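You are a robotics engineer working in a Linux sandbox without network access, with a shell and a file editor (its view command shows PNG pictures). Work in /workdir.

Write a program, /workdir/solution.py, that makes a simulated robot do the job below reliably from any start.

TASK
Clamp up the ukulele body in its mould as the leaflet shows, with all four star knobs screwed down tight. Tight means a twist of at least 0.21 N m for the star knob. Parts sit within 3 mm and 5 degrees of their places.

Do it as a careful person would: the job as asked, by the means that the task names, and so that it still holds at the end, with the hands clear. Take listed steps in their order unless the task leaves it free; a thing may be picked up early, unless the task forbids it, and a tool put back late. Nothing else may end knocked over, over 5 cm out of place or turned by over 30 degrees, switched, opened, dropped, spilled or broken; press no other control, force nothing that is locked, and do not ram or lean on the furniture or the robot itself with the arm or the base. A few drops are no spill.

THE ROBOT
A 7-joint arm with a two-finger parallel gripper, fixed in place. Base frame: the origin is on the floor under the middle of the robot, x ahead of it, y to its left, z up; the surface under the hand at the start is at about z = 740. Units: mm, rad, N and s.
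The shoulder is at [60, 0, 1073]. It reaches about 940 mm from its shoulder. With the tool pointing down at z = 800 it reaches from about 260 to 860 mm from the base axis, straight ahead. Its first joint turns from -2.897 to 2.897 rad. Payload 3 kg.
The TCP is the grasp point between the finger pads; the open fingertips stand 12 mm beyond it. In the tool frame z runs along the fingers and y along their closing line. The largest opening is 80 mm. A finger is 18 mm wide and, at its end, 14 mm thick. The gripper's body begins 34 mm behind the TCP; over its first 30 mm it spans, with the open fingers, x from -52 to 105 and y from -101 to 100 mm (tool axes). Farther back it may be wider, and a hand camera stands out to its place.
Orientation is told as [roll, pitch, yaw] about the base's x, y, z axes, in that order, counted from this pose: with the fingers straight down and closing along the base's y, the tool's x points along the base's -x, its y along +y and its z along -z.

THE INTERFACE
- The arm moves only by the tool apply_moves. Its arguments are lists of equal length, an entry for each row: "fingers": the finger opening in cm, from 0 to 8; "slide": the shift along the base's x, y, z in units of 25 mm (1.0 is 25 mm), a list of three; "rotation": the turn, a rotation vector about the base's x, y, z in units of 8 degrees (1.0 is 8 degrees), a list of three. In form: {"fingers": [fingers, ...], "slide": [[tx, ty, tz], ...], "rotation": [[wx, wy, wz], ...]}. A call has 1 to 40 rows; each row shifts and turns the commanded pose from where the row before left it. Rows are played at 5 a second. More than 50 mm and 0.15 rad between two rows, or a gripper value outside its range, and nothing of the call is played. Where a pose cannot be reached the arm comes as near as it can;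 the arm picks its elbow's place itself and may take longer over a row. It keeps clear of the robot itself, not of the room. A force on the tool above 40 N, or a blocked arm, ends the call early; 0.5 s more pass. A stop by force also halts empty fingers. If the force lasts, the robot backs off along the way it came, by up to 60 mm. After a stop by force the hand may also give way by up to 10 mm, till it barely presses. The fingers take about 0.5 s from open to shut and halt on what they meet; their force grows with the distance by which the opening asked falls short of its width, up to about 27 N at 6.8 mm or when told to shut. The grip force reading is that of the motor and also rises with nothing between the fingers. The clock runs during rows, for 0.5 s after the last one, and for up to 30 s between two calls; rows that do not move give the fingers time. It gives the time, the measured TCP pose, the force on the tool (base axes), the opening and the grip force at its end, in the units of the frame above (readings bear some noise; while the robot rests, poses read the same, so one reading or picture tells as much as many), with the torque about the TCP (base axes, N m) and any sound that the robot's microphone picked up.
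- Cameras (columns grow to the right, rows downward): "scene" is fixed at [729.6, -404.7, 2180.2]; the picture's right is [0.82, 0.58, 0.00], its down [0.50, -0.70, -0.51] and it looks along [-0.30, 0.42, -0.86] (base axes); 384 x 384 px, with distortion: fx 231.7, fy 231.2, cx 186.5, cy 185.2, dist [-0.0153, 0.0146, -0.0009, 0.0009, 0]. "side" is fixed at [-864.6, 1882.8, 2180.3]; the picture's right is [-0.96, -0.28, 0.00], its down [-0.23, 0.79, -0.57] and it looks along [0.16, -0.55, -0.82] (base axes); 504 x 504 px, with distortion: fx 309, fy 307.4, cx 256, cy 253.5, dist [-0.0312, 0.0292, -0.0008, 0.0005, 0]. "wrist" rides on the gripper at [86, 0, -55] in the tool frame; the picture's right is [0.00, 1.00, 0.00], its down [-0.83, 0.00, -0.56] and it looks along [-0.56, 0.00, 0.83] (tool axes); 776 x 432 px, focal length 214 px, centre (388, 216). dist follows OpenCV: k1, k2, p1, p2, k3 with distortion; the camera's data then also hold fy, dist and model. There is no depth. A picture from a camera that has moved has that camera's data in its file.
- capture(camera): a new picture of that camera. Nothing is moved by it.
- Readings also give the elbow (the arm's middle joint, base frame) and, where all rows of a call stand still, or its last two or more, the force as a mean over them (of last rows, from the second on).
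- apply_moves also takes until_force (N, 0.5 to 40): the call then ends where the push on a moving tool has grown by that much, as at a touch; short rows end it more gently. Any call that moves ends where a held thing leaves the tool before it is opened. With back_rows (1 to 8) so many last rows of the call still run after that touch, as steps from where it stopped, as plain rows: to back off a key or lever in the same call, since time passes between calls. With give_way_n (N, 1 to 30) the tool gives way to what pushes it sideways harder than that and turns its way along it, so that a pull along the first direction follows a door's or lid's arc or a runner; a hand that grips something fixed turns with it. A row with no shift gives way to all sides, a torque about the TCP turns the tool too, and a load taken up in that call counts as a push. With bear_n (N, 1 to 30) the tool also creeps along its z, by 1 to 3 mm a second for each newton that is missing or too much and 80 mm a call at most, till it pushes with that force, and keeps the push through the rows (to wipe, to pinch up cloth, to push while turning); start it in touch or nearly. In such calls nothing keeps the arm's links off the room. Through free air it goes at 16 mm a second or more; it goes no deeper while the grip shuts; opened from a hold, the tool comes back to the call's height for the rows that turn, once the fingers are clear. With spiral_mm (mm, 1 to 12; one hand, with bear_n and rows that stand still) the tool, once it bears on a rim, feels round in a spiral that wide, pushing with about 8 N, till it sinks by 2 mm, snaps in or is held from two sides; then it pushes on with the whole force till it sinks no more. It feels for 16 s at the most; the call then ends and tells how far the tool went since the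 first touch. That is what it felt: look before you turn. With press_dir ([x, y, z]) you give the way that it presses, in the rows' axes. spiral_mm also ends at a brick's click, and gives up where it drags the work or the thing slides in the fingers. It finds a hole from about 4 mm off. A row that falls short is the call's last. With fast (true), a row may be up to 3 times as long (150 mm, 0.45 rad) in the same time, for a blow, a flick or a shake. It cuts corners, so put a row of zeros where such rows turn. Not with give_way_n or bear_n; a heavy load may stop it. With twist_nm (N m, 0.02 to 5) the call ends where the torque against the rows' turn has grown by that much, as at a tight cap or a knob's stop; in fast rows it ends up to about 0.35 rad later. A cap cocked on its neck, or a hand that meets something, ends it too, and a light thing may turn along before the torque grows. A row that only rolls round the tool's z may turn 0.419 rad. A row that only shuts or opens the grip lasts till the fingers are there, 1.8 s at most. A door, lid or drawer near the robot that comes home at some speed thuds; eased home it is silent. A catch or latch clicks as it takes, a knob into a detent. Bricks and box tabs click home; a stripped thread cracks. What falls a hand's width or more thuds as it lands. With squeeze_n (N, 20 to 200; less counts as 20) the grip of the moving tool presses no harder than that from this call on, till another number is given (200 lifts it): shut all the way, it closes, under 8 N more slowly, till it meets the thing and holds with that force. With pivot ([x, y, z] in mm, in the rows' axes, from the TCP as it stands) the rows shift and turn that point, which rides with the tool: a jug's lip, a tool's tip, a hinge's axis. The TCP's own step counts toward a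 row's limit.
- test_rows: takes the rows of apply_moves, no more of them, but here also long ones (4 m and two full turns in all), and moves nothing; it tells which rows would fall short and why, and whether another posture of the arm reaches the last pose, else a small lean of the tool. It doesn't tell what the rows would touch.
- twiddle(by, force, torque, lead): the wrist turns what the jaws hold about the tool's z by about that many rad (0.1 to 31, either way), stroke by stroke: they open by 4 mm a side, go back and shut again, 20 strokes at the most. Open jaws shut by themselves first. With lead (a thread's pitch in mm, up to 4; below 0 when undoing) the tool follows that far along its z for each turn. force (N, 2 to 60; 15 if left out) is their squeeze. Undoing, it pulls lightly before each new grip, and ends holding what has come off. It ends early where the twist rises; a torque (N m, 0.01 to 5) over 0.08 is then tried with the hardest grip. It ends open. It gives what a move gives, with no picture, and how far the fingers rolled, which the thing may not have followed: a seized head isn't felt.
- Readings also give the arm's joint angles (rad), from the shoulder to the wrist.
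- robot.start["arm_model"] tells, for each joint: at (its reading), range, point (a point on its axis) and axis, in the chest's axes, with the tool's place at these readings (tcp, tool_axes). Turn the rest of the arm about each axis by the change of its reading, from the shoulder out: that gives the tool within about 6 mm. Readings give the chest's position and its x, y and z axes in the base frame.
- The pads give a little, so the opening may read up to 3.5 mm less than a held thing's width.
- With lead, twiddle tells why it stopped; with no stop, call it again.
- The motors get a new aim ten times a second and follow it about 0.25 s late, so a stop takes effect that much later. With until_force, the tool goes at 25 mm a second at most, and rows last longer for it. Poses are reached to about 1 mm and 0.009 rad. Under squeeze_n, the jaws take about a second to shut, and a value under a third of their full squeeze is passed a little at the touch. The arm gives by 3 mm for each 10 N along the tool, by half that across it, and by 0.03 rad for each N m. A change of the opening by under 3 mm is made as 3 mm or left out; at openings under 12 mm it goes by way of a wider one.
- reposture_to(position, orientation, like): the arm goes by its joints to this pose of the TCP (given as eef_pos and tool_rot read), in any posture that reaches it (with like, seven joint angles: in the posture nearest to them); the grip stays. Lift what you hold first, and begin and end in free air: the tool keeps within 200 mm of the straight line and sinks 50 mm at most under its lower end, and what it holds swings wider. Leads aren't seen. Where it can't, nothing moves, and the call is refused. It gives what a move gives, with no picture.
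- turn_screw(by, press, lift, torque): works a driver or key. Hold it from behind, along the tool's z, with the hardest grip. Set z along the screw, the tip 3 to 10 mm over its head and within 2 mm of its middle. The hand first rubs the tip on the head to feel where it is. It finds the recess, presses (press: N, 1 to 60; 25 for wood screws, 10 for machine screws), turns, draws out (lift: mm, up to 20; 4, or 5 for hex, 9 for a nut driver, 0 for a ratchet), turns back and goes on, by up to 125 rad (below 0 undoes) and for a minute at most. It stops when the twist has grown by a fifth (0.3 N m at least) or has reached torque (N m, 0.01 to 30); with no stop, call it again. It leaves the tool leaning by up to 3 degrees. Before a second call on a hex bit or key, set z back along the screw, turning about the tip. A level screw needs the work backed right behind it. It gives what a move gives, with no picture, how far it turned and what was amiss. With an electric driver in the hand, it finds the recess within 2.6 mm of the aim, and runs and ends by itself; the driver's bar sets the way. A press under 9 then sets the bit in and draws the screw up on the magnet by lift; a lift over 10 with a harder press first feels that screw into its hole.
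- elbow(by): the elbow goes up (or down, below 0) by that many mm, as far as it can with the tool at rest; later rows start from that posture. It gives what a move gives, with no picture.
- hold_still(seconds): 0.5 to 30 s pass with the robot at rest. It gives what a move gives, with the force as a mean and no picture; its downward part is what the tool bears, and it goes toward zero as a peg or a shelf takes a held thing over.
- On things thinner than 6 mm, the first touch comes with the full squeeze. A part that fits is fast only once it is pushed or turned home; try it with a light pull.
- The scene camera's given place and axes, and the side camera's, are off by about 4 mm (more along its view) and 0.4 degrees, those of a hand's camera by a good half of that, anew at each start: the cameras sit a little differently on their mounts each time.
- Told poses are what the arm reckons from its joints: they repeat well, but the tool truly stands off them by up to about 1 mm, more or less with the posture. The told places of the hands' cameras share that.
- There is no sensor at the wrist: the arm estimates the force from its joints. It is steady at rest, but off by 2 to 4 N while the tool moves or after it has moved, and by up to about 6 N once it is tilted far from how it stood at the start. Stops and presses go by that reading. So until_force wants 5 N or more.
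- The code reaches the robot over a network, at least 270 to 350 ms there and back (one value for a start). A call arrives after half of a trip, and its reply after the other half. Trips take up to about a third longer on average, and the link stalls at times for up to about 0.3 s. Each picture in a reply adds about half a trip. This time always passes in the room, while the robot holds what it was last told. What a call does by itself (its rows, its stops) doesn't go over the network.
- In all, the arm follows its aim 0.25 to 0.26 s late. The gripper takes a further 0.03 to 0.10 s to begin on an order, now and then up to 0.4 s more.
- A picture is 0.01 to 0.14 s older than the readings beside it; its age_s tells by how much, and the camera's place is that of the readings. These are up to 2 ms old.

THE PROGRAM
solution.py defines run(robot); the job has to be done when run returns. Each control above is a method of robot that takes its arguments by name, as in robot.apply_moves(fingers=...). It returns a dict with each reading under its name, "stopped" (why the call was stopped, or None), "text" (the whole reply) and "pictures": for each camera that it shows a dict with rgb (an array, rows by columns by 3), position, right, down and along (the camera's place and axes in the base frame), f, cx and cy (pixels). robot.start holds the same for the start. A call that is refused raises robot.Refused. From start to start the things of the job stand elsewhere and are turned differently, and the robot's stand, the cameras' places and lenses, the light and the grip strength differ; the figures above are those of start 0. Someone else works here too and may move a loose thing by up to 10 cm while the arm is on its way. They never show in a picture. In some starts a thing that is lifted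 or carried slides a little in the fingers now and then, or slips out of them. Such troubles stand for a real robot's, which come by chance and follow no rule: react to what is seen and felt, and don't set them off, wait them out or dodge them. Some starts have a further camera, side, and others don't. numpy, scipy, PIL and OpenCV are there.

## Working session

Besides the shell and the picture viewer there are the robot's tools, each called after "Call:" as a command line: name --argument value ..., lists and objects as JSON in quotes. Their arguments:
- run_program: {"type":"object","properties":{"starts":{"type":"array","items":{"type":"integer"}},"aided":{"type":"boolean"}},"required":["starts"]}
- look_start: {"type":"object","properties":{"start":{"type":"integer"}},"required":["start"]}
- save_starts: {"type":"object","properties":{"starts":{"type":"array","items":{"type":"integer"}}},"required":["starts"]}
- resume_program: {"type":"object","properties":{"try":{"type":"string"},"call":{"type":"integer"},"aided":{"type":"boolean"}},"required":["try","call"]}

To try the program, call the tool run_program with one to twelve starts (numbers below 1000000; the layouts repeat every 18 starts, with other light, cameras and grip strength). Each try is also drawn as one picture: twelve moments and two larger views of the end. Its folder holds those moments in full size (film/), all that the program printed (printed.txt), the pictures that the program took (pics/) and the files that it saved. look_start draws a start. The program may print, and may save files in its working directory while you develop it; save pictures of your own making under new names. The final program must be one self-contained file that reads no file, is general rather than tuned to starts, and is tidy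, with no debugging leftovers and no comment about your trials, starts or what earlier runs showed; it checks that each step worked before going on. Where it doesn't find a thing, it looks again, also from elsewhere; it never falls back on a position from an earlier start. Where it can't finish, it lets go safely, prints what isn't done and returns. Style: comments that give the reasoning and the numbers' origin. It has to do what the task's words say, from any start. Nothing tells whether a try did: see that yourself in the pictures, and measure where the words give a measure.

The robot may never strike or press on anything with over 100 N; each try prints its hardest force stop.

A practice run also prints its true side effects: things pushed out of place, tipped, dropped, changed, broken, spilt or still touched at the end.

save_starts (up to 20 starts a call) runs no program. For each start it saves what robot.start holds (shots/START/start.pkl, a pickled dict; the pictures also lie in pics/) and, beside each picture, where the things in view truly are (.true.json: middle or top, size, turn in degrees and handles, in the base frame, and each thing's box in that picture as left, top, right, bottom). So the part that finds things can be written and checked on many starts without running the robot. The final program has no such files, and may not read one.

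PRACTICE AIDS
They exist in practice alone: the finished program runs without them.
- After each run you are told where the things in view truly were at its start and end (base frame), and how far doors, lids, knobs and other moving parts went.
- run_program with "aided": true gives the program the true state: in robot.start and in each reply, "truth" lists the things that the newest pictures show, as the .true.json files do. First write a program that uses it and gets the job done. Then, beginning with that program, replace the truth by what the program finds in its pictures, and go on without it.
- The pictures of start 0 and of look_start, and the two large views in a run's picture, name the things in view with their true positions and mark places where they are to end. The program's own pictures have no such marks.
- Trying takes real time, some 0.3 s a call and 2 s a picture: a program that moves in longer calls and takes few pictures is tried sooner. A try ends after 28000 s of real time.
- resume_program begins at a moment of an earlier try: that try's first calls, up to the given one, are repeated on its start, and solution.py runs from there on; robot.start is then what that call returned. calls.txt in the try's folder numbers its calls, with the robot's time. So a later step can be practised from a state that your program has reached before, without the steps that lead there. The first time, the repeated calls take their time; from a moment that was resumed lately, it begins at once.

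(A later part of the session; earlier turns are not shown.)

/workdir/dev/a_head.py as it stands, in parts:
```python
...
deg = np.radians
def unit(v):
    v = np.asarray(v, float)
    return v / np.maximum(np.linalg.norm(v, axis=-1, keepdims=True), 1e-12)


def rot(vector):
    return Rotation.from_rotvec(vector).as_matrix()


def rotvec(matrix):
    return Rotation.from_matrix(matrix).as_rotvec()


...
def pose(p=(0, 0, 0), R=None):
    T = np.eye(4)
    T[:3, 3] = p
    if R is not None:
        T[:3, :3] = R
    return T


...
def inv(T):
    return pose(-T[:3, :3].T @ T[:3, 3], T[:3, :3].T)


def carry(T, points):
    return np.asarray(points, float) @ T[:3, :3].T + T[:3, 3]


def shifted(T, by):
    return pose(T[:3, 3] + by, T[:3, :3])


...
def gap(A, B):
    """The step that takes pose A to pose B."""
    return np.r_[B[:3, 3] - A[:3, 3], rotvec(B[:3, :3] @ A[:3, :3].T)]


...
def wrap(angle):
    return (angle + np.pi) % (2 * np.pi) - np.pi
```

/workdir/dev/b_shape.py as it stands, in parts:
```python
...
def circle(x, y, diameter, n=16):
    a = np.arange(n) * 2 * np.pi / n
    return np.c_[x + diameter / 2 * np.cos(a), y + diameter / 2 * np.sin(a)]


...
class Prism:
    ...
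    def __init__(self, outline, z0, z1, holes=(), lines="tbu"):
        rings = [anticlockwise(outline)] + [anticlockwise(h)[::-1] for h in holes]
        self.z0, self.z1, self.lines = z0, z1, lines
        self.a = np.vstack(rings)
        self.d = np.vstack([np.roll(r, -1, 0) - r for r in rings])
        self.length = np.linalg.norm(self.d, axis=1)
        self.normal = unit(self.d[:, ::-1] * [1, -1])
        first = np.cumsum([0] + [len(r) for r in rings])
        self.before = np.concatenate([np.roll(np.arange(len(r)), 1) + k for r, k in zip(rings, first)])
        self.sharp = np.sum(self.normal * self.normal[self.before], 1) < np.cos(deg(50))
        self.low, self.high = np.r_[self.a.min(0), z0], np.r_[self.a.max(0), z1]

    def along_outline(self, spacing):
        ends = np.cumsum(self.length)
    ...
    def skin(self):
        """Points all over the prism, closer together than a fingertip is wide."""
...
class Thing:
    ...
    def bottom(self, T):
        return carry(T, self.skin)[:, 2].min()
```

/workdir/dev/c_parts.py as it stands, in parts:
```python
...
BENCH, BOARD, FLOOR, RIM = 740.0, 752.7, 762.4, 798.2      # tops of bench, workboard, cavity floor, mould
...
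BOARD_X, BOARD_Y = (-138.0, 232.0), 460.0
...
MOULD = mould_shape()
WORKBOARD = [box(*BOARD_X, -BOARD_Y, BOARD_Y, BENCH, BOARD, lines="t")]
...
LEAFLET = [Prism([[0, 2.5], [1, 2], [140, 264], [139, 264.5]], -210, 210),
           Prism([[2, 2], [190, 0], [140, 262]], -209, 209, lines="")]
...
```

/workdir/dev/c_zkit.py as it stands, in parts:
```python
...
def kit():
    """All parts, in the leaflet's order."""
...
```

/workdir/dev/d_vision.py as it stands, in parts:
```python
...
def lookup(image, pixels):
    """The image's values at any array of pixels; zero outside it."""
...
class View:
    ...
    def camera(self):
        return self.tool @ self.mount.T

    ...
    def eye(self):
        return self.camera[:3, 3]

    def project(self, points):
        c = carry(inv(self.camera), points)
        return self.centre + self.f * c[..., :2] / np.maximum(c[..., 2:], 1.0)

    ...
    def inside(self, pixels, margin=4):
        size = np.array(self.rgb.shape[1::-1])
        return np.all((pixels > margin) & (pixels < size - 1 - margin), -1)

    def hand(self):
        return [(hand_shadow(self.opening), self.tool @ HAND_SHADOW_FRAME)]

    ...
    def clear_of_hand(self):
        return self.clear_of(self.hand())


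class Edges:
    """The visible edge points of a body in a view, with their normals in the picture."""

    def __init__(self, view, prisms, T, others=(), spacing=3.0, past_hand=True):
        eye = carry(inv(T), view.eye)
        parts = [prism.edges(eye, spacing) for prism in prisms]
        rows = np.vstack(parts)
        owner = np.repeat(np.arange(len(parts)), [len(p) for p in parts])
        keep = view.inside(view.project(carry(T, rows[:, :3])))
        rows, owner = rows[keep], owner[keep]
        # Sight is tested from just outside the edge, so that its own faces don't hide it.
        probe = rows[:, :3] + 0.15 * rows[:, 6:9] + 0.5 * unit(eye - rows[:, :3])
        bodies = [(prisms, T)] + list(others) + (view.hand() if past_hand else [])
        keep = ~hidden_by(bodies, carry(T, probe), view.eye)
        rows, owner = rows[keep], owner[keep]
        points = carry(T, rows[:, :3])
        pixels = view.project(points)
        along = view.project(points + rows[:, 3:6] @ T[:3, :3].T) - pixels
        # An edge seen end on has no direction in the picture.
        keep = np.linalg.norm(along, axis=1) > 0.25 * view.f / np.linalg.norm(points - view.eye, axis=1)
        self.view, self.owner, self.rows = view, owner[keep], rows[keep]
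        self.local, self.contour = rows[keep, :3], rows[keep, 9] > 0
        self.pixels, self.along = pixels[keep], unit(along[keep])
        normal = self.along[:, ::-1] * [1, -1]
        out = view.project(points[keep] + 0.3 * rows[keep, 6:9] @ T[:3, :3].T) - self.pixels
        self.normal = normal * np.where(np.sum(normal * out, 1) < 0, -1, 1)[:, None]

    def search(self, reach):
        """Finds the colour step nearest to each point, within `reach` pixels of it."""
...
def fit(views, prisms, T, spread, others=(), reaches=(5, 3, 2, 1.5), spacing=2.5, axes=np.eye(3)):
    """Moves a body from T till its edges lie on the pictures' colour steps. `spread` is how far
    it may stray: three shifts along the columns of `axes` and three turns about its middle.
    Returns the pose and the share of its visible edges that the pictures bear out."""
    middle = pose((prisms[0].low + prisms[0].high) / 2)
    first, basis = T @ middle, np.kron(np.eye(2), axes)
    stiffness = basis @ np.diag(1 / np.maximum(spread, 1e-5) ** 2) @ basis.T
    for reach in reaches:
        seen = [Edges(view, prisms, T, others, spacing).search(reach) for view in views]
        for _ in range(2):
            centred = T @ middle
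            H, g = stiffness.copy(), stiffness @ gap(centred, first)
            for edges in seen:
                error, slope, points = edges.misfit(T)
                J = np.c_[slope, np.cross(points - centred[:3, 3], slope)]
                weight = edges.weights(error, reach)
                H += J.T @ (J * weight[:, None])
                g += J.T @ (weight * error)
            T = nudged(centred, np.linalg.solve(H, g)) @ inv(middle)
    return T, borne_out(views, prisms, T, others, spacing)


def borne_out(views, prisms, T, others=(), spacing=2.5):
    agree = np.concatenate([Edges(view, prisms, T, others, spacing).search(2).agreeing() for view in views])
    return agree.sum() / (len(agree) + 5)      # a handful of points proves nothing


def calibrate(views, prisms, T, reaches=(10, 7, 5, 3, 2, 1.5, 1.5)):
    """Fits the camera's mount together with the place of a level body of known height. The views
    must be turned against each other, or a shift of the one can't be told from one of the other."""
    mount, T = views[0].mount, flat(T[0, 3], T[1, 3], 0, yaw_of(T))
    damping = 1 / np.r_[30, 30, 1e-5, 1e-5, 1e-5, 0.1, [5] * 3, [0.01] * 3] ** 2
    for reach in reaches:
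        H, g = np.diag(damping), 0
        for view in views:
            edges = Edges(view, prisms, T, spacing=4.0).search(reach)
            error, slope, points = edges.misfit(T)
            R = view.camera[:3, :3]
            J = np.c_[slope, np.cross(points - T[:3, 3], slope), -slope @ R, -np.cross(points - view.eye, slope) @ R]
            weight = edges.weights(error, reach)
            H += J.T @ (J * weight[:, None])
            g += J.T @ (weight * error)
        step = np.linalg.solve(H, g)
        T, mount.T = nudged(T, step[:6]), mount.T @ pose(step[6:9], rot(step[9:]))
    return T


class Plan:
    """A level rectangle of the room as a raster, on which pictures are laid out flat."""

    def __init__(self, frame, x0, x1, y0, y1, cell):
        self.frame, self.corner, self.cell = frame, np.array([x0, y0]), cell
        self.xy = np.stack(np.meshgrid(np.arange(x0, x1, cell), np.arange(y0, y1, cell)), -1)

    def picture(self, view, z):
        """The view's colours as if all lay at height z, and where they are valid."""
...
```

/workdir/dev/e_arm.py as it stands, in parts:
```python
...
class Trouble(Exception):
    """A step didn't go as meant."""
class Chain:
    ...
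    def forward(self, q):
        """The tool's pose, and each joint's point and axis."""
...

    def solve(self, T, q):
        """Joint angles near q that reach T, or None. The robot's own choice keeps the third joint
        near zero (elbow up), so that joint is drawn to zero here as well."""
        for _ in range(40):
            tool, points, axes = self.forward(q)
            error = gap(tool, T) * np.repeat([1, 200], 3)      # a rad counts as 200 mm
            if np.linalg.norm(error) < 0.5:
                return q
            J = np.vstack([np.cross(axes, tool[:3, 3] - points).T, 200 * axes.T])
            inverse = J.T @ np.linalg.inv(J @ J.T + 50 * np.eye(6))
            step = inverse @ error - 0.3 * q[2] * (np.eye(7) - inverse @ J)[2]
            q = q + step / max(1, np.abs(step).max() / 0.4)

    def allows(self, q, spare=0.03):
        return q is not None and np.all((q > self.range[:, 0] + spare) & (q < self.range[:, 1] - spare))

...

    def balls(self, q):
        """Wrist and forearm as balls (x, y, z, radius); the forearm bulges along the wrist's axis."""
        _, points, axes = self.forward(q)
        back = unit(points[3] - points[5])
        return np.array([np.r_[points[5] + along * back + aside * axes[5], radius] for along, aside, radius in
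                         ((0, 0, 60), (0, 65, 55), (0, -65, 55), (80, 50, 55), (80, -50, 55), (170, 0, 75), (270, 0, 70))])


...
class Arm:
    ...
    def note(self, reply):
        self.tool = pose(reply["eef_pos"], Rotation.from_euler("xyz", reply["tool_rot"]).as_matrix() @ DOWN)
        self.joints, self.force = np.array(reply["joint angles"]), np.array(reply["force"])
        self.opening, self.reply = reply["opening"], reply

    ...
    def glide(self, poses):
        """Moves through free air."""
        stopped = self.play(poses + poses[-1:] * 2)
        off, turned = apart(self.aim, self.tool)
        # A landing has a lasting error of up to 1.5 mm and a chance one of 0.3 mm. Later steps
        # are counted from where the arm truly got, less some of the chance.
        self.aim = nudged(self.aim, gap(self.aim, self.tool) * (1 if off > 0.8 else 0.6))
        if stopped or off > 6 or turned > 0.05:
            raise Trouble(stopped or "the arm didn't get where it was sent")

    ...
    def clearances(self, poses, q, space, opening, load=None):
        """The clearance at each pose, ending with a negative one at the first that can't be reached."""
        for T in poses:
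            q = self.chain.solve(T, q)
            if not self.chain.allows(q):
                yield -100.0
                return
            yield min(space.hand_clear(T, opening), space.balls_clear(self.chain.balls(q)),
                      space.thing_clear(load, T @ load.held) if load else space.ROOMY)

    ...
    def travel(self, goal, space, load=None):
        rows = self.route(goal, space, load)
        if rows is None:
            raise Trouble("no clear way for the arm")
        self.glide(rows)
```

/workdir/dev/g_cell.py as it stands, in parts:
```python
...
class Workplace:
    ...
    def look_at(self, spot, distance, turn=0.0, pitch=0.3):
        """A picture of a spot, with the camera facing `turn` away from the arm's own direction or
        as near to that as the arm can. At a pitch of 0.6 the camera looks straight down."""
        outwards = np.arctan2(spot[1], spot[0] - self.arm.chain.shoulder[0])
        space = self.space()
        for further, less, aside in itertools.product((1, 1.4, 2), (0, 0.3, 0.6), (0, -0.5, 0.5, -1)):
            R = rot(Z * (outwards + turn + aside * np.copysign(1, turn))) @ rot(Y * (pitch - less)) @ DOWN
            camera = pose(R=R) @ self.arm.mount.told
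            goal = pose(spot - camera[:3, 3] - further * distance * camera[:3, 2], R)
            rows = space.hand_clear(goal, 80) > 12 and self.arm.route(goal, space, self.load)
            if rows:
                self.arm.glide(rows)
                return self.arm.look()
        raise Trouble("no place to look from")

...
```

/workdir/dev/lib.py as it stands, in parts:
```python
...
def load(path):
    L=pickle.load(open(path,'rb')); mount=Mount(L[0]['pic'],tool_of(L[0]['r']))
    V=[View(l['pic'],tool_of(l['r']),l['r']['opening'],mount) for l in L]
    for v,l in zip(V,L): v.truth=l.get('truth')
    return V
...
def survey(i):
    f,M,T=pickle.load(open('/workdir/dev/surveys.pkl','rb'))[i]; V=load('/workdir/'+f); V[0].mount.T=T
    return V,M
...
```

Call:
run_program --starts '[12]' --aided true

```text
start 12: the program ran to its end; ended at 51 s after 16 calls; force stops 0; side effects: none; picture: runs/016_start12/film.png
truly, at the start (base frame, mm): bent side middle [427.0, -372.0, 778.0], turned -180.0 degrees; bent side middle [427.0, -257.0, 778.0], turned -180.0 degrees; neck block middle [590.0, -294.0, 778.0], turned -102.0 degrees; tail block middle [680.0, -428.0, 765.0], turned -90.0 degrees; waist spreader middle [658.0, -340.0, 765.0], turned 27.0 degrees; medium brace middle [575.0, -458.0, 766.0], turned -90.0 degrees; short brace middle [575.0, -375.0, 766.0], turned 0.0 degrees; long brace middle [395.0, -458.0, 766.0], turned -90.0 degrees; soundboard middle [460.0, 238.0, 768.0], turned 0.0 degrees; clamp bar middle [585.0, -30.0, 787.0], turned 0.0 degrees; clamp bar middle [637.0, -30.0, 787.0], turned 0.0 degrees; thick washer middle [440.0, 352.0, 764.0], turned -90.0 degrees; thick washer middle [510.0, 352.0, 764.0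], turned -90.0 degrees; thick washer middle [580.0, 352.0, 764.0], turned -90.0 degrees; star knob middle [459.0, 392.0, 762.0], turned -88.0 degrees; star knob middle [348.0, 411.0, 762.0], turned -100.0 degrees
truly, at the end (base frame, mm): bent side middle [427.0, -372.0, 778.0], turned -180.0 degrees; bent side middle [427.0, -257.0, 778.0], turned -180.0 degrees; neck block middle [590.0, -294.0, 778.0], turned -102.0 degrees; tail block middle [680.0, -428.0, 765.0], turned -90.0 degrees; waist spreader middle [658.0, -340.0, 765.0], turned 27.0 degrees; medium brace middle [575.0, -458.0, 766.0], turned -90.0 degrees; short brace middle [575.0, -375.0, 766.0], turned 0.0 degrees; long brace middle [395.0, -458.0, 766.0], turned -90.0 degrees; soundboard middle [460.0, 238.0, 768.0], turned 0.0 degrees; clamp bar middle [585.0, -30.0, 787.0], turned 0.0 degrees; clamp bar middle [637.0, -30.0, 787.0], turned 0.0 degrees; star knob middle [459.0, 392.0, 762.0], turned -88.0 degrees; star knob middle [348.0, 411.0, 762.0], turned -100.0 degrees; star knob middle [551.0, 452.0, 749.0], turned -11.0 degrees; enamel mug middle [995.0, 550.0, 780.0], turned 130.0 degrees; wooden mallet middle [895.0, 720.0, 770.0], turned -173.0 degrees
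[420.  26. 950.] None [-0.8   0.3  -0.5  -0.17  0.11  0.29] [-0.37 -0.41  0.48  2.81  0.28  0.73 -0.13]
[325.  26. 900.] None [-0.9  -0.6  -0.4   0.11 -0.11  0.  ] [-0.89 -1.42  1.37  3.01  1.36  1.44 -0.76]
[325.  26. 885.] None [-0.7   0.5  -0.4   0.11  0.11  0.17] [-0.87 -1.26  1.4   3.02  1.36  1.29 -2.32]
[325.  26. 885.] None [ 1.    0.9  -0.5   0.    0.   -7.01] [-0.79 -0.97  1.27  3.03  1.2   1.   -3.64]
[325.  26. 885.] None [ 0.9   1.3  -0.5   0.02  0.31 -6.73] [-0.86 -1.18  1.37  3.02  1.31  1.21 -1.81]
[325.  26. 885.] None [ 0.9   0.8  -0.7  -0.28 -0.03 -6.78] [-0.89 -1.38  1.44  3.01  1.41  1.4   0.76]
[ 325. -104.  885.] None [ 1.4   0.9  -0.1   0.4  -0.02 -6.38] [-1.41 -1.18  1.4   2.96  1.33  1.22 -1.11]
[ 530. -104.  885.] None [ 1.2   1.1   0.    0.17 -0.01 -6.78] [-1.89 -1.15  1.64  2.35  1.3   1.24 -0.92]
[325. -20. 885.] None [ 1.    1.1   0.    0.15 -0.29 -6.67] [-1.03 -1.24  1.38  3.02  1.35  1.26 -0.79]
[ 530. -104.  950.] None [ 1.7   1.4  -0.5   0.22 -0.07 -6.67] [-1.84 -1.08  1.49  2.33  1.15  1.3  -0.87]
[637.73 395.25 850.  ] None [ 1.77  2.05 -1.7   4.01  2.5  -4.69] [-1.42 -1.37  1.92  1.88  2.27  0.69 -1.08]
[802.8  508.18 850.  ] None [ 2.    3.22 -2.3   3.76  2.63 -4.86] [-2.13 -1.64  1.92  0.68  1.66  0.55 -0.34]
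[819.31 519.47 850.  ] None [-7.91 -3.77 -2.5   3.96  2.6  -4.81] [-2.28 -1.71  1.84  0.42  1.58  0.56 -0.16]
[827.56 525.12 850.  ] None [-16.36  -9.32  -2.6    3.96   2.6   -4.81] [-2.29 -1.71  1.84  0.41  1.58  0.56 -0.15]
[835.82 530.76 850.  ] None [-24.62 -14.96  -2.5    3.96   2.6   -4.81] [-2.29 -1.71  1.84  0.41  1.58  0.56 -0.15]
[844.07 536.41 850.  ] None [-32.87 -20.61  -2.5    3.96   2.6   -4.81] [-2.29 -1.71  1.84  0.41  1.58  0.56 -0.15]
```

```bash
cd /workdir
python3 - <<'E'
p='/workdir/dev/e_arm.py'; s=open(p).read()
a=s.index("    def solve(self, T, q):"); b=s.index("    def balls(self, q):")
s=s[:a]+'''    def solve(self, T, q, lift=0.0):
        """Joint angles near q that reach T, or None. `lift` draws the elbow up on the way. A joint at
        its stop is left out, which near the base swings the elbow aside, as the robot does too.
        The last joint's stops are left to the caller."""
        low, high = np.r_[self.range[:6, 0] + 0.02, -np.inf], np.r_[self.range[:6, 1] - 0.02, np.inf]
        for _ in range(50):
            tool, points, axes = self.forward(q)
            error = gap(tool, T) * np.repeat([1, 200], 3)      # a rad counts as 200 mm
            if np.linalg.norm(error) < 0.5:
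                return q
            J, free = np.vstack([np.cross(axes, tool[:3, 3] - points).T, 200 * axes.T]), np.ones(7)
            for _ in range(2):
                inverse = (J * free).T @ np.linalg.inv((J * free) @ J.T + 50 * np.eye(6))
                step = inverse @ error - lift * free.min() * q[2] * (np.eye(7) - inverse @ J)[2]
                free = free * ~((q <= low) & (step < 0) | (q >= high) & (step > 0))
                if free.all():
                    break
            q = np.clip(q + step / max(1, np.abs(step).max() / 0.4), low, high)

    def roll_left(self, q):
        """How far the last joint is from its nearer stop."""
        return min(q[6] - self.range[6, 0], self.range[6, 1] - q[6])

    def posture(self, T):
        """The elbow-up posture for T, or None. Where the elbow has to swing aside it may go either
        way, so both must do; and the last joint keeps some play for an elbow that strays."""
        bearing = np.arctan2(T[1, 3], T[0, 3] - self.shoulder[0])
        for swing in (0.3, -0.3):
            q = np.array([bearing - swing, 0.4, swing, 1.8, 0, 0.94, 0])
            q[6] = rotvec(self.forward(q)[0][:3, :3].T @ T[:3, :3])[2]
            q = self.solve(T, q, lift=0.5)
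            if q is None:
                return None
            q[6] = self.range[6].mean() + wrap(q[6] - self.range[6].mean())
            if self.roll_left(q) < 0.25:
                return None
            if q[3] < self.range[3, 1] - 0.1:
                break
        return q

'''+s[b:]
s=s.replace('''            q = self.chain.solve(T, q)
            if not self.chain.allows(q):
''','''            q = self.chain.solve(T, q)
            if q is None or self.chain.roll_left(q) < 0.03:
''')
s=s.replace("gap(self.aim, self.tool) * (1 if off > 0.8 else 0.6))","gap(self.aim, self.tool) * (1 if off > 0.8 or turned > 0.006 else 0.6))")
s=s.replace('''            raise Trouble("no clear way for the arm")
        self.glide(rows)
''','''            raise Trouble("no clear way for the arm")
        self.follow(rows)

    def follow(self, rows):
        """Goes a route, and brings back up an elbow that was swung aside near the base."""
        self.glide(rows)
        if abs(self.joints[2]) > 0.5 and self.joints[3] < 2.8:
            self.note(self.robot.elbow(by=300))
            self.aim = self.tool
''')
open(p,'w').write(s)
p='/workdir/dev/g_cell.py'; s=open(p).read()
s=s.replace("self.arm.glide(rows)","self.arm.follow(rows)").replace("self.arm.mount.told","self.arm.mount.T")
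open(p,'w').write(s)

p='/workdir/dev/d_vision.py'; s=open(p).read()
a=s.index("class Plan:")
s=s[:a]+'''class Grain:
    """How clearly and in which direction edges run in a view, with the angle doubled so that dark
    to light counts like light to dark. The edges of known bodies are rubbed out."""

    def __init__(self, view, known):
        gx, gy = (cv2.Sobel(view.image, -1, *d) / 4 for d in ((1, 0), (0, 1)))
        field = np.dstack([np.sum(gx * gx - gy * gy, 2), np.sum(2 * gx * gy, 2)])
        field /= np.linalg.norm(field, axis=2, keepdims=True) + 14 ** 2      # half strength at 14 grey levels
        self.view, self.shown = view, view.clear_of_hand.astype(np.float32)
        unexplained = view.clear_of_hand.copy()
        for k, (prisms, T) in enumerate(known):
            for pixel in Edges(view, prisms, T, known[:k] + known[k + 1:], 2.0).pixels:
                cv2.circle(unexplained, tuple(np.round(pixel).astype(int).tolist()), 2, 0, -1)
        self.field, self.blurs = field * unexplained[..., None], {}

    def blurred(self, sigma):
        sigma = 1.4 ** round(np.log(max(sigma, 0.7)) / np.log(1.4))
        if sigma not in self.blurs:
            field = cv2.GaussianBlur(self.field, (0, 0), sigma) * float(np.hypot(1, sigma / 1.5))
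            field /= np.maximum(np.linalg.norm(field, axis=2, keepdims=True), 1)
            self.blurs[sigma] = np.dstack([field, self.shown])
        return self.blurs[sigma]

    def match(self, prisms, T, shifts, cell):
        """For a body at T and each small shift of it: how well its edges follow the grain, summed,
        and how many of them are in sight."""
        view = self.view
        edges = Edges(view, prisms, T, spacing=1.5 * cell, in_frame=False)
        points = (carry(inv(view.camera) @ T, edges.local) + (shifts @ view.camera[:3, :3])[:, None]).astype(np.float32)
        pixels = points[..., :2] * (view.f / np.maximum(points[..., 2:], 1)) + view.centre.astype(np.float32)
        depth = np.linalg.norm(carry(T, prisms[0].middle) - view.eye)
        found = lookup(self.blurred(0.45 * cell * view.f / depth), pixels)
        nx, ny = edges.normal.T
        weight = np.where(edges.contour, 1.0, 0.5)      # inner edges show only in some lights
        return (found[..., 0] @ (weight * (nx * nx - ny * ny)) + found[..., 1] @ (weight * 2 * nx * ny),
                found[..., 2] @ weight, weight.sum())


def sweep(grains, prisms, stances, spots, cell, most):
    """Tries a body in each stance (its pose over a spot) on each spot. Returns the best poses,
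    none of them within three cells of a better one of the same slant."""
    found = []
    _, tile = np.unique(np.floor((spots - spots.min(0))[:, :2] / (30 * cell)), axis=0, return_inverse=True)
    for k in range(tile.max() + 1):      # within a tile the same edges are in sight
        some = spots[tile.ravel() == k]
        centre = some.mean(0)
        near = [g for g in grains if g.view.inside(g.view.project(some + stances[0][:3, :3] @ prisms[0].middle
                                                                  + stances[0][:3, 3])).any()]
        for stance in stances if near else ():
            sums = [g.match(prisms, shifted(stance, centre), some - centre, cell) for g in near]
            total, shown = (sum(s[i] for s in sums) for i in (0, 1))
            score = total / (shown + 0.3 * max(s[2] for s in sums) + 1)
            for _ in range(2):
                best = score.argmax()
                found.append((score[best], shifted(stance, some[best])))
                score[np.linalg.norm(some - some[best], axis=1) < 6 * cell] = 0
    kept = []
    for score, T in sorted(found, key=lambda f: -f[0]):
        if all(np.linalg.norm(T[:3, 3] - K[:3, 3]) > 3 * cell or T[2, :3] @ K[2, :3] < 0.95 for K in kept):
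            kept.append(T)
            if len(kept) == most:
                break
    return kept


'''
s=s.replace("def __init__(self, view, prisms, T, others=(), spacing=3.0, past_hand=True):","def __init__(self, view, prisms, T, others=(), spacing=3.0, in_frame=True):")
s=s.replace('''        keep = view.inside(view.project(carry(T, rows[:, :3])))
        rows, owner = rows[keep], owner[keep]
''','''        if in_frame:      # else the picture's border and the hand are left to the caller
            keep = view.inside(view.project(carry(T, rows[:, :3])))
            rows, owner = rows[keep], owner[keep]
''')
s=s.replace("(view.hand() if past_hand else [])","(view.hand() if in_frame else [])")
s=s.replace("middle = pose((prisms[0].low + prisms[0].high) / 2)","middle = pose(prisms[0].middle)")
a=s.index("def borne_out"); b=s.index("def calibrate(")
s=s[:a]+'''def borne_out(views, prisms, T, others=(), spacing=2.5):
    agreeing, total = 0, 5      # a handful of points proves nothing
    for view in views:
        edges = Edges(view, prisms, T, others, spacing).search(2)
        weight = np.where(edges.contour, 1.0, 0.5)
        agreeing, total = agreeing + weight @ edges.agreeing(), total + weight.sum()
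    return agreeing / total


'''+s[b:]
open(p,'w').write(s)
p='/workdir/dev/b_shape.py'; s=open(p).read()
s=s.replace("np.r_[self.a.max(0), z1]\n","np.r_[self.a.max(0), z1]\n        self.middle = (self.low + self.high) / 2\n")
open(p,'w').write(s)
E
cat > dev/t13.py <<'E'
exec(open('/workdir/dev/lib.py').read())
import time
ALL=pickle.load(open('dev/alltruth.pkl','rb')); LL=pickle.load(open('dev/leaflets.pkl','rb'))
def upto(u):
    u=unit(u); ax=np.cross(u,Z); n=np.linalg.norm(ax)
    return rot((ax/n if n>1e-6 else X)*np.arctan2(n,u[2]))
def stances(part,ups,cell):
    out=[]; r=np.linalg.norm(part.skin[:,:2],axis=1).max()
    for u in ups:
        R0=upto(u); r=np.linalg.norm((part.skin@R0.T)[:,:2],axis=1).max(); n=12*int(np.ceil(2*np.pi*r/(1.7*cell)/12))
        for k in range(n):
            T=pose(R=rot(Z*2*np.pi*k/n)@R0); T[2,3]=-part.bottom(T)
            if all(np.trace(T[:3,:3].T@(K@tw)[:3,:3])<2.999 for K in out for tw in part.twins): out.append(T)
    return out
def spots(M,x0,x1,y0,y1,cell):
    g=np.mgrid[x0:x1:cell,y0:y1:cell].reshape(2,-1).T
    on=(g[:,0]>BOARD_X[0])&(g[:,0]<BOARD_X[1])&(np.abs(g[:,1])<BOARD_Y)
    return carry(M,np.c_[g,np.where(on,BOARD,BENCH)])
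K=kit(); s54=deg(54)
for i in map(int,sys.argv[1:]):
    V,M=survey(i); known=[(MOULD,M),(WORKBOARD,M),(LEAFLET,LL[i])]+[(p.shape,M@p.home) for p in K if p.home is not None]
    for part,ups,vs,reg in ((K[2],(Z,Y,X),(7,8,9),(120,320,-450,-110)),(K[3],(Z,Y,X),(7,8,9),(120,320,-450,-110)),(K[4],(Z,Y),(7,8,9),(120,320,-450,-110)),(K[-1],(Z,-Z,Y,[0,np.sin(s54),np.cos(s54)]),(12,13,14),(-170,280,280,550))):
        t=time.time(); views=[V[k] for k in vs]
        if part in (K[2],K[-1]): G=[Grain(v,known) for v in views]
        t1=time.time(); c=sweep(G,part.shape,stances(part,ups,3),spots(M,*reg,3),3,20 if part is K[-1] else 6); t2=time.time()
        r=[fit(views,part.shape,T,[4,4,4,.15,.15,.15],known[:1]+known[2:],spacing=2) for T in c]
        tr=[t_ for t_ in ALL[i] if t_['name']==part.name]; s=''
        for T,sh in sorted(r,key=lambda x:-x[1])[:7 if part is K[-1] else 3]:
            d=[(np.linalg.norm(T[:3,3]-t_['centre']),t_['tilt']) for t_ in tr]; d=min(d)
            s+=f" {sh:.2f}"+(f"[{d[0]:.0f}mm t{np.degrees(np.arccos(T[2,2])):.0f}/{d[1]}]" if d[0]<15 else '')
        print(i,part.name[:4],s,f'({t1-t:.0f} {t2-t1:.0f} {time.time()-t2:.0f})',flush=True)
E
python3 dev/t13.py 0 13 7
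```

```text
0 neck  0.88[3mm t89/90] 0.70 0.64 (0 6 0)
0 tail  0.86[5mm t90/90] 0.76 0.66 (0 5 0)
0 wais  0.92[1mm t89/90] 0.74[2mm t12/90] 0.62 (0 7 0)
0 star  0.94[1mm t1/0] 0.92[1mm t0/0] 0.87[1mm t90/90] 0.81[8mm t179/0] 0.77[5mm t71/90] 0.70[4mm t75/0] 0.68[4mm t14/90] (0 7 1)
13 neck  0.84[0mm t1/0] 0.65[3mm t88/0] 0.55 (0 6 0)
13 tail  0.87[2mm t1/0] 0.68 0.59 (0 4 0)
13 wais  0.89[3mm t89/90] 0.83[3mm t14/90] 0.57 (0 8 0)
13 star  0.91[1mm t2/0] 0.85[1mm t2/0] 0.80[1mm t88/90] 0.72[8mm t178/0] 0.70[7mm t86/90] 0.65[7mm t178/0] 0.60[8mm t3/90] (0 6 1)
7 neck  0.83[2mm t90/90] 0.78 0.76 (0 6 0)
7 tail  0.84[3mm t90/90] 0.65 0.56 (0 5 0)
7 wais  0.97[2mm t2/0] 0.89 0.70[4mm t101/0] (0 8 0)
7 star  0.93[3mm t0/0] 0.92[2mm t1/0] 0.92[2mm t1/0] 0.92[3mm t2/0] 0.90[2mm t1/0] 0.76[4mm t52/0] 0.74[4mm t53/0] (0 8 1)
```

```bash
cd /workdir; ls -la . dev; wc -l dev/*.py; cat dev/build.sh
```

```text
.:
total 92
drwxr-xr-x  9 agent agent  4096 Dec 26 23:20 .
drwxr-xr-x 22 root  root   4096 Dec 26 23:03 ..
drwxr-xr-x  2 agent agent  4096 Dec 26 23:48 __pycache__
drwxr-xr-x  2 agent agent  4096 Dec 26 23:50 dev
drwxr-xr-x  2 agent agent  4096 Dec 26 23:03 pics
drwxr-xr-x 34 agent agent  4096 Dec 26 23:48 runs
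drwxr-xr-x 38 agent agent  4096 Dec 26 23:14 shots
-rw-r--r--  1 agent agent 52679 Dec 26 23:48 solution.py
drwxr-xr-x  3 agent agent  4096 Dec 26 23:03 start0
drwxr-xr-x  2 agent agent  4096 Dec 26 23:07 v

dev:
total 296
drwxr-xr-x 2 agent agent  4096 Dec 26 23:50 .
drwxr-xr-x 9 agent agent  4096 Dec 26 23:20 ..
-rw-r--r-- 1 agent agent  2012 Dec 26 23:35 a_head.py
-rw-r--r-- 1 agent agent 65282 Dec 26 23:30 alltruth.pkl
-rw-r--r-- 1 agent agent  6118 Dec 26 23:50 b_shape.py
-rw-r--r-- 1 agent agent  1028 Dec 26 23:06 base0.py
-rwxr-xr-x 1 agent agent    98 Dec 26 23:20 build.sh
-rw-r--r-- 1 agent agent  5137 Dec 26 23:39 c_parts.py
-rw-r--r-- 1 agent agent  4876 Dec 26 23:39 c_zkit.py
-rw-r--r-- 1 agent agent 13110 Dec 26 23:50 d_vision.py
-rw-r--r-- 1 agent agent 12489 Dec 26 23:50 e_arm.py
-rw-r--r-- 1 agent agent  1456 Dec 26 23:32 f_find.py
-rw-r--r-- 1 agent agent   278 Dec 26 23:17 fix0.pkl
-rw-r--r-- 1 agent agent  4236 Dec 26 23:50 g_cell.py
-rw-r--r-- 1 agent agent  4743 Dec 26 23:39 h_job.py
-rw-r--r-- 1 agent agent  3038 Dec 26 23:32 leaflets.pkl
-rw-r--r-- 1 agent agent  1982 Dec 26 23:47 lib.py
-rw-r--r-- 1 agent agent  1279 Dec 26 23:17 m1.py
-rw-r--r-- 1 agent agent  1741 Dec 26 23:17 m2.py
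-rw-r--r-- 1 agent agent  1396 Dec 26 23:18 m3.py
-rw-r--r-- 1 agent agent  2596 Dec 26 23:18 m4.py
-rw-r--r-- 1 agent agent   784 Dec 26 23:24 m5.py
-rw-r--r-- 1 agent agent  1696 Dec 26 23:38 m6.py
-rw-r--r-- 1 agent agent  2086 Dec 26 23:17 mlib.py
-rw-r--r-- 1 agent agent  1468 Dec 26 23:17 mould.pkl
-rw-r--r-- 1 agent agent  6448 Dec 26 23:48 surveys.pkl
-rw-r--r-- 1 agent agent   355 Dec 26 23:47 t1.py
-rw-r--r-- 1 agent agent   536 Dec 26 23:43 t10.py
-rw-r--r-- 1 agent agent  1430 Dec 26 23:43 t11.py
-rw-r--r-- 1 agent agent  1700 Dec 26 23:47 t12.py
-rw-r--r-- 1 agent agent  2107 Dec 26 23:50 t13.py
-rw-r--r-- 1 agent agent  1118 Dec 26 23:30 t2.py
-rw-r--r-- 1 agent agent   610 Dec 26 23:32 t3.py
-rw-r--r-- 1 agent agent   880 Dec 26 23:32 t4.py
-rw-r--r-- 1 agent agent   227 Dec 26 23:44 t5.py
-rw-r--r-- 1 agent agent   455 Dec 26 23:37 t6.py
-rw-r--r-- 1 agent agent   441 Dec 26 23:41 t7.py
-rw-r--r-- 1 agent agent  1006 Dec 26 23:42 t8.py
-rw-r--r-- 1 agent agent   647 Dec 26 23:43 t9.py
-rw-r--r-- 1 agent agent   632 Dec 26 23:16 tri.py
-rw-r--r-- 1 agent agent  1062 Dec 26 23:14 truth0.py
-rw-r--r-- 1 agent agent   641 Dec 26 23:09 vis.py
-rw-r--r-- 1 agent agent  1336 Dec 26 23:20 x1.py
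-rw-r--r-- 1 agent agent  1520 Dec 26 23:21 x2.py
-rw-r--r-- 1 agent agent  1465 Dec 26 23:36 x3.py
-rw-r--r-- 1 agent agent  1576 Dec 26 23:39 x4.py
-rw-r--r-- 1 agent agent   734 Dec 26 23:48 x5.py
   89 dev/a_head.py
  132 dev/b_shape.py
   22 dev/base0.py
   92 dev/c_parts.py
  101 dev/c_zkit.py
  249 dev/d_vision.py
  239 dev/e_arm.py
   25 dev/f_find.py
   80 dev/g_cell.py
   98 dev/h_job.py
   38 dev/lib.py
   21 dev/m1.py
   23 dev/m2.py
   25 dev/m3.py
   26 dev/m4.py
   15 dev/m5.py
   20 dev/m6.py
   34 dev/mlib.py
    6 dev/t1.py
    7 dev/t10.py
   23 dev/t11.py
   20 dev/t12.py
   31 dev/t13.py
   19 dev/t2.py
    9 dev/t3.py
   14 dev/t4.py
    3 dev/t5.py
    8 dev/t6.py
    6 dev/t7.py
   13 dev/t8.py
    7 dev/t9.py
   15 dev/tri.py
   17 dev/truth0.py
   15 dev/vis.py
   23 dev/x1.py
   25 dev/x2.py
   24 dev/x3.py
   30 dev/x4.py
    8 dev/x5.py
 1652 total
#!/bin/bash
cd /workdir; cat dev/[a-w]_*.py "$@" > solution.py; python3 -m py_compile solution.py
```

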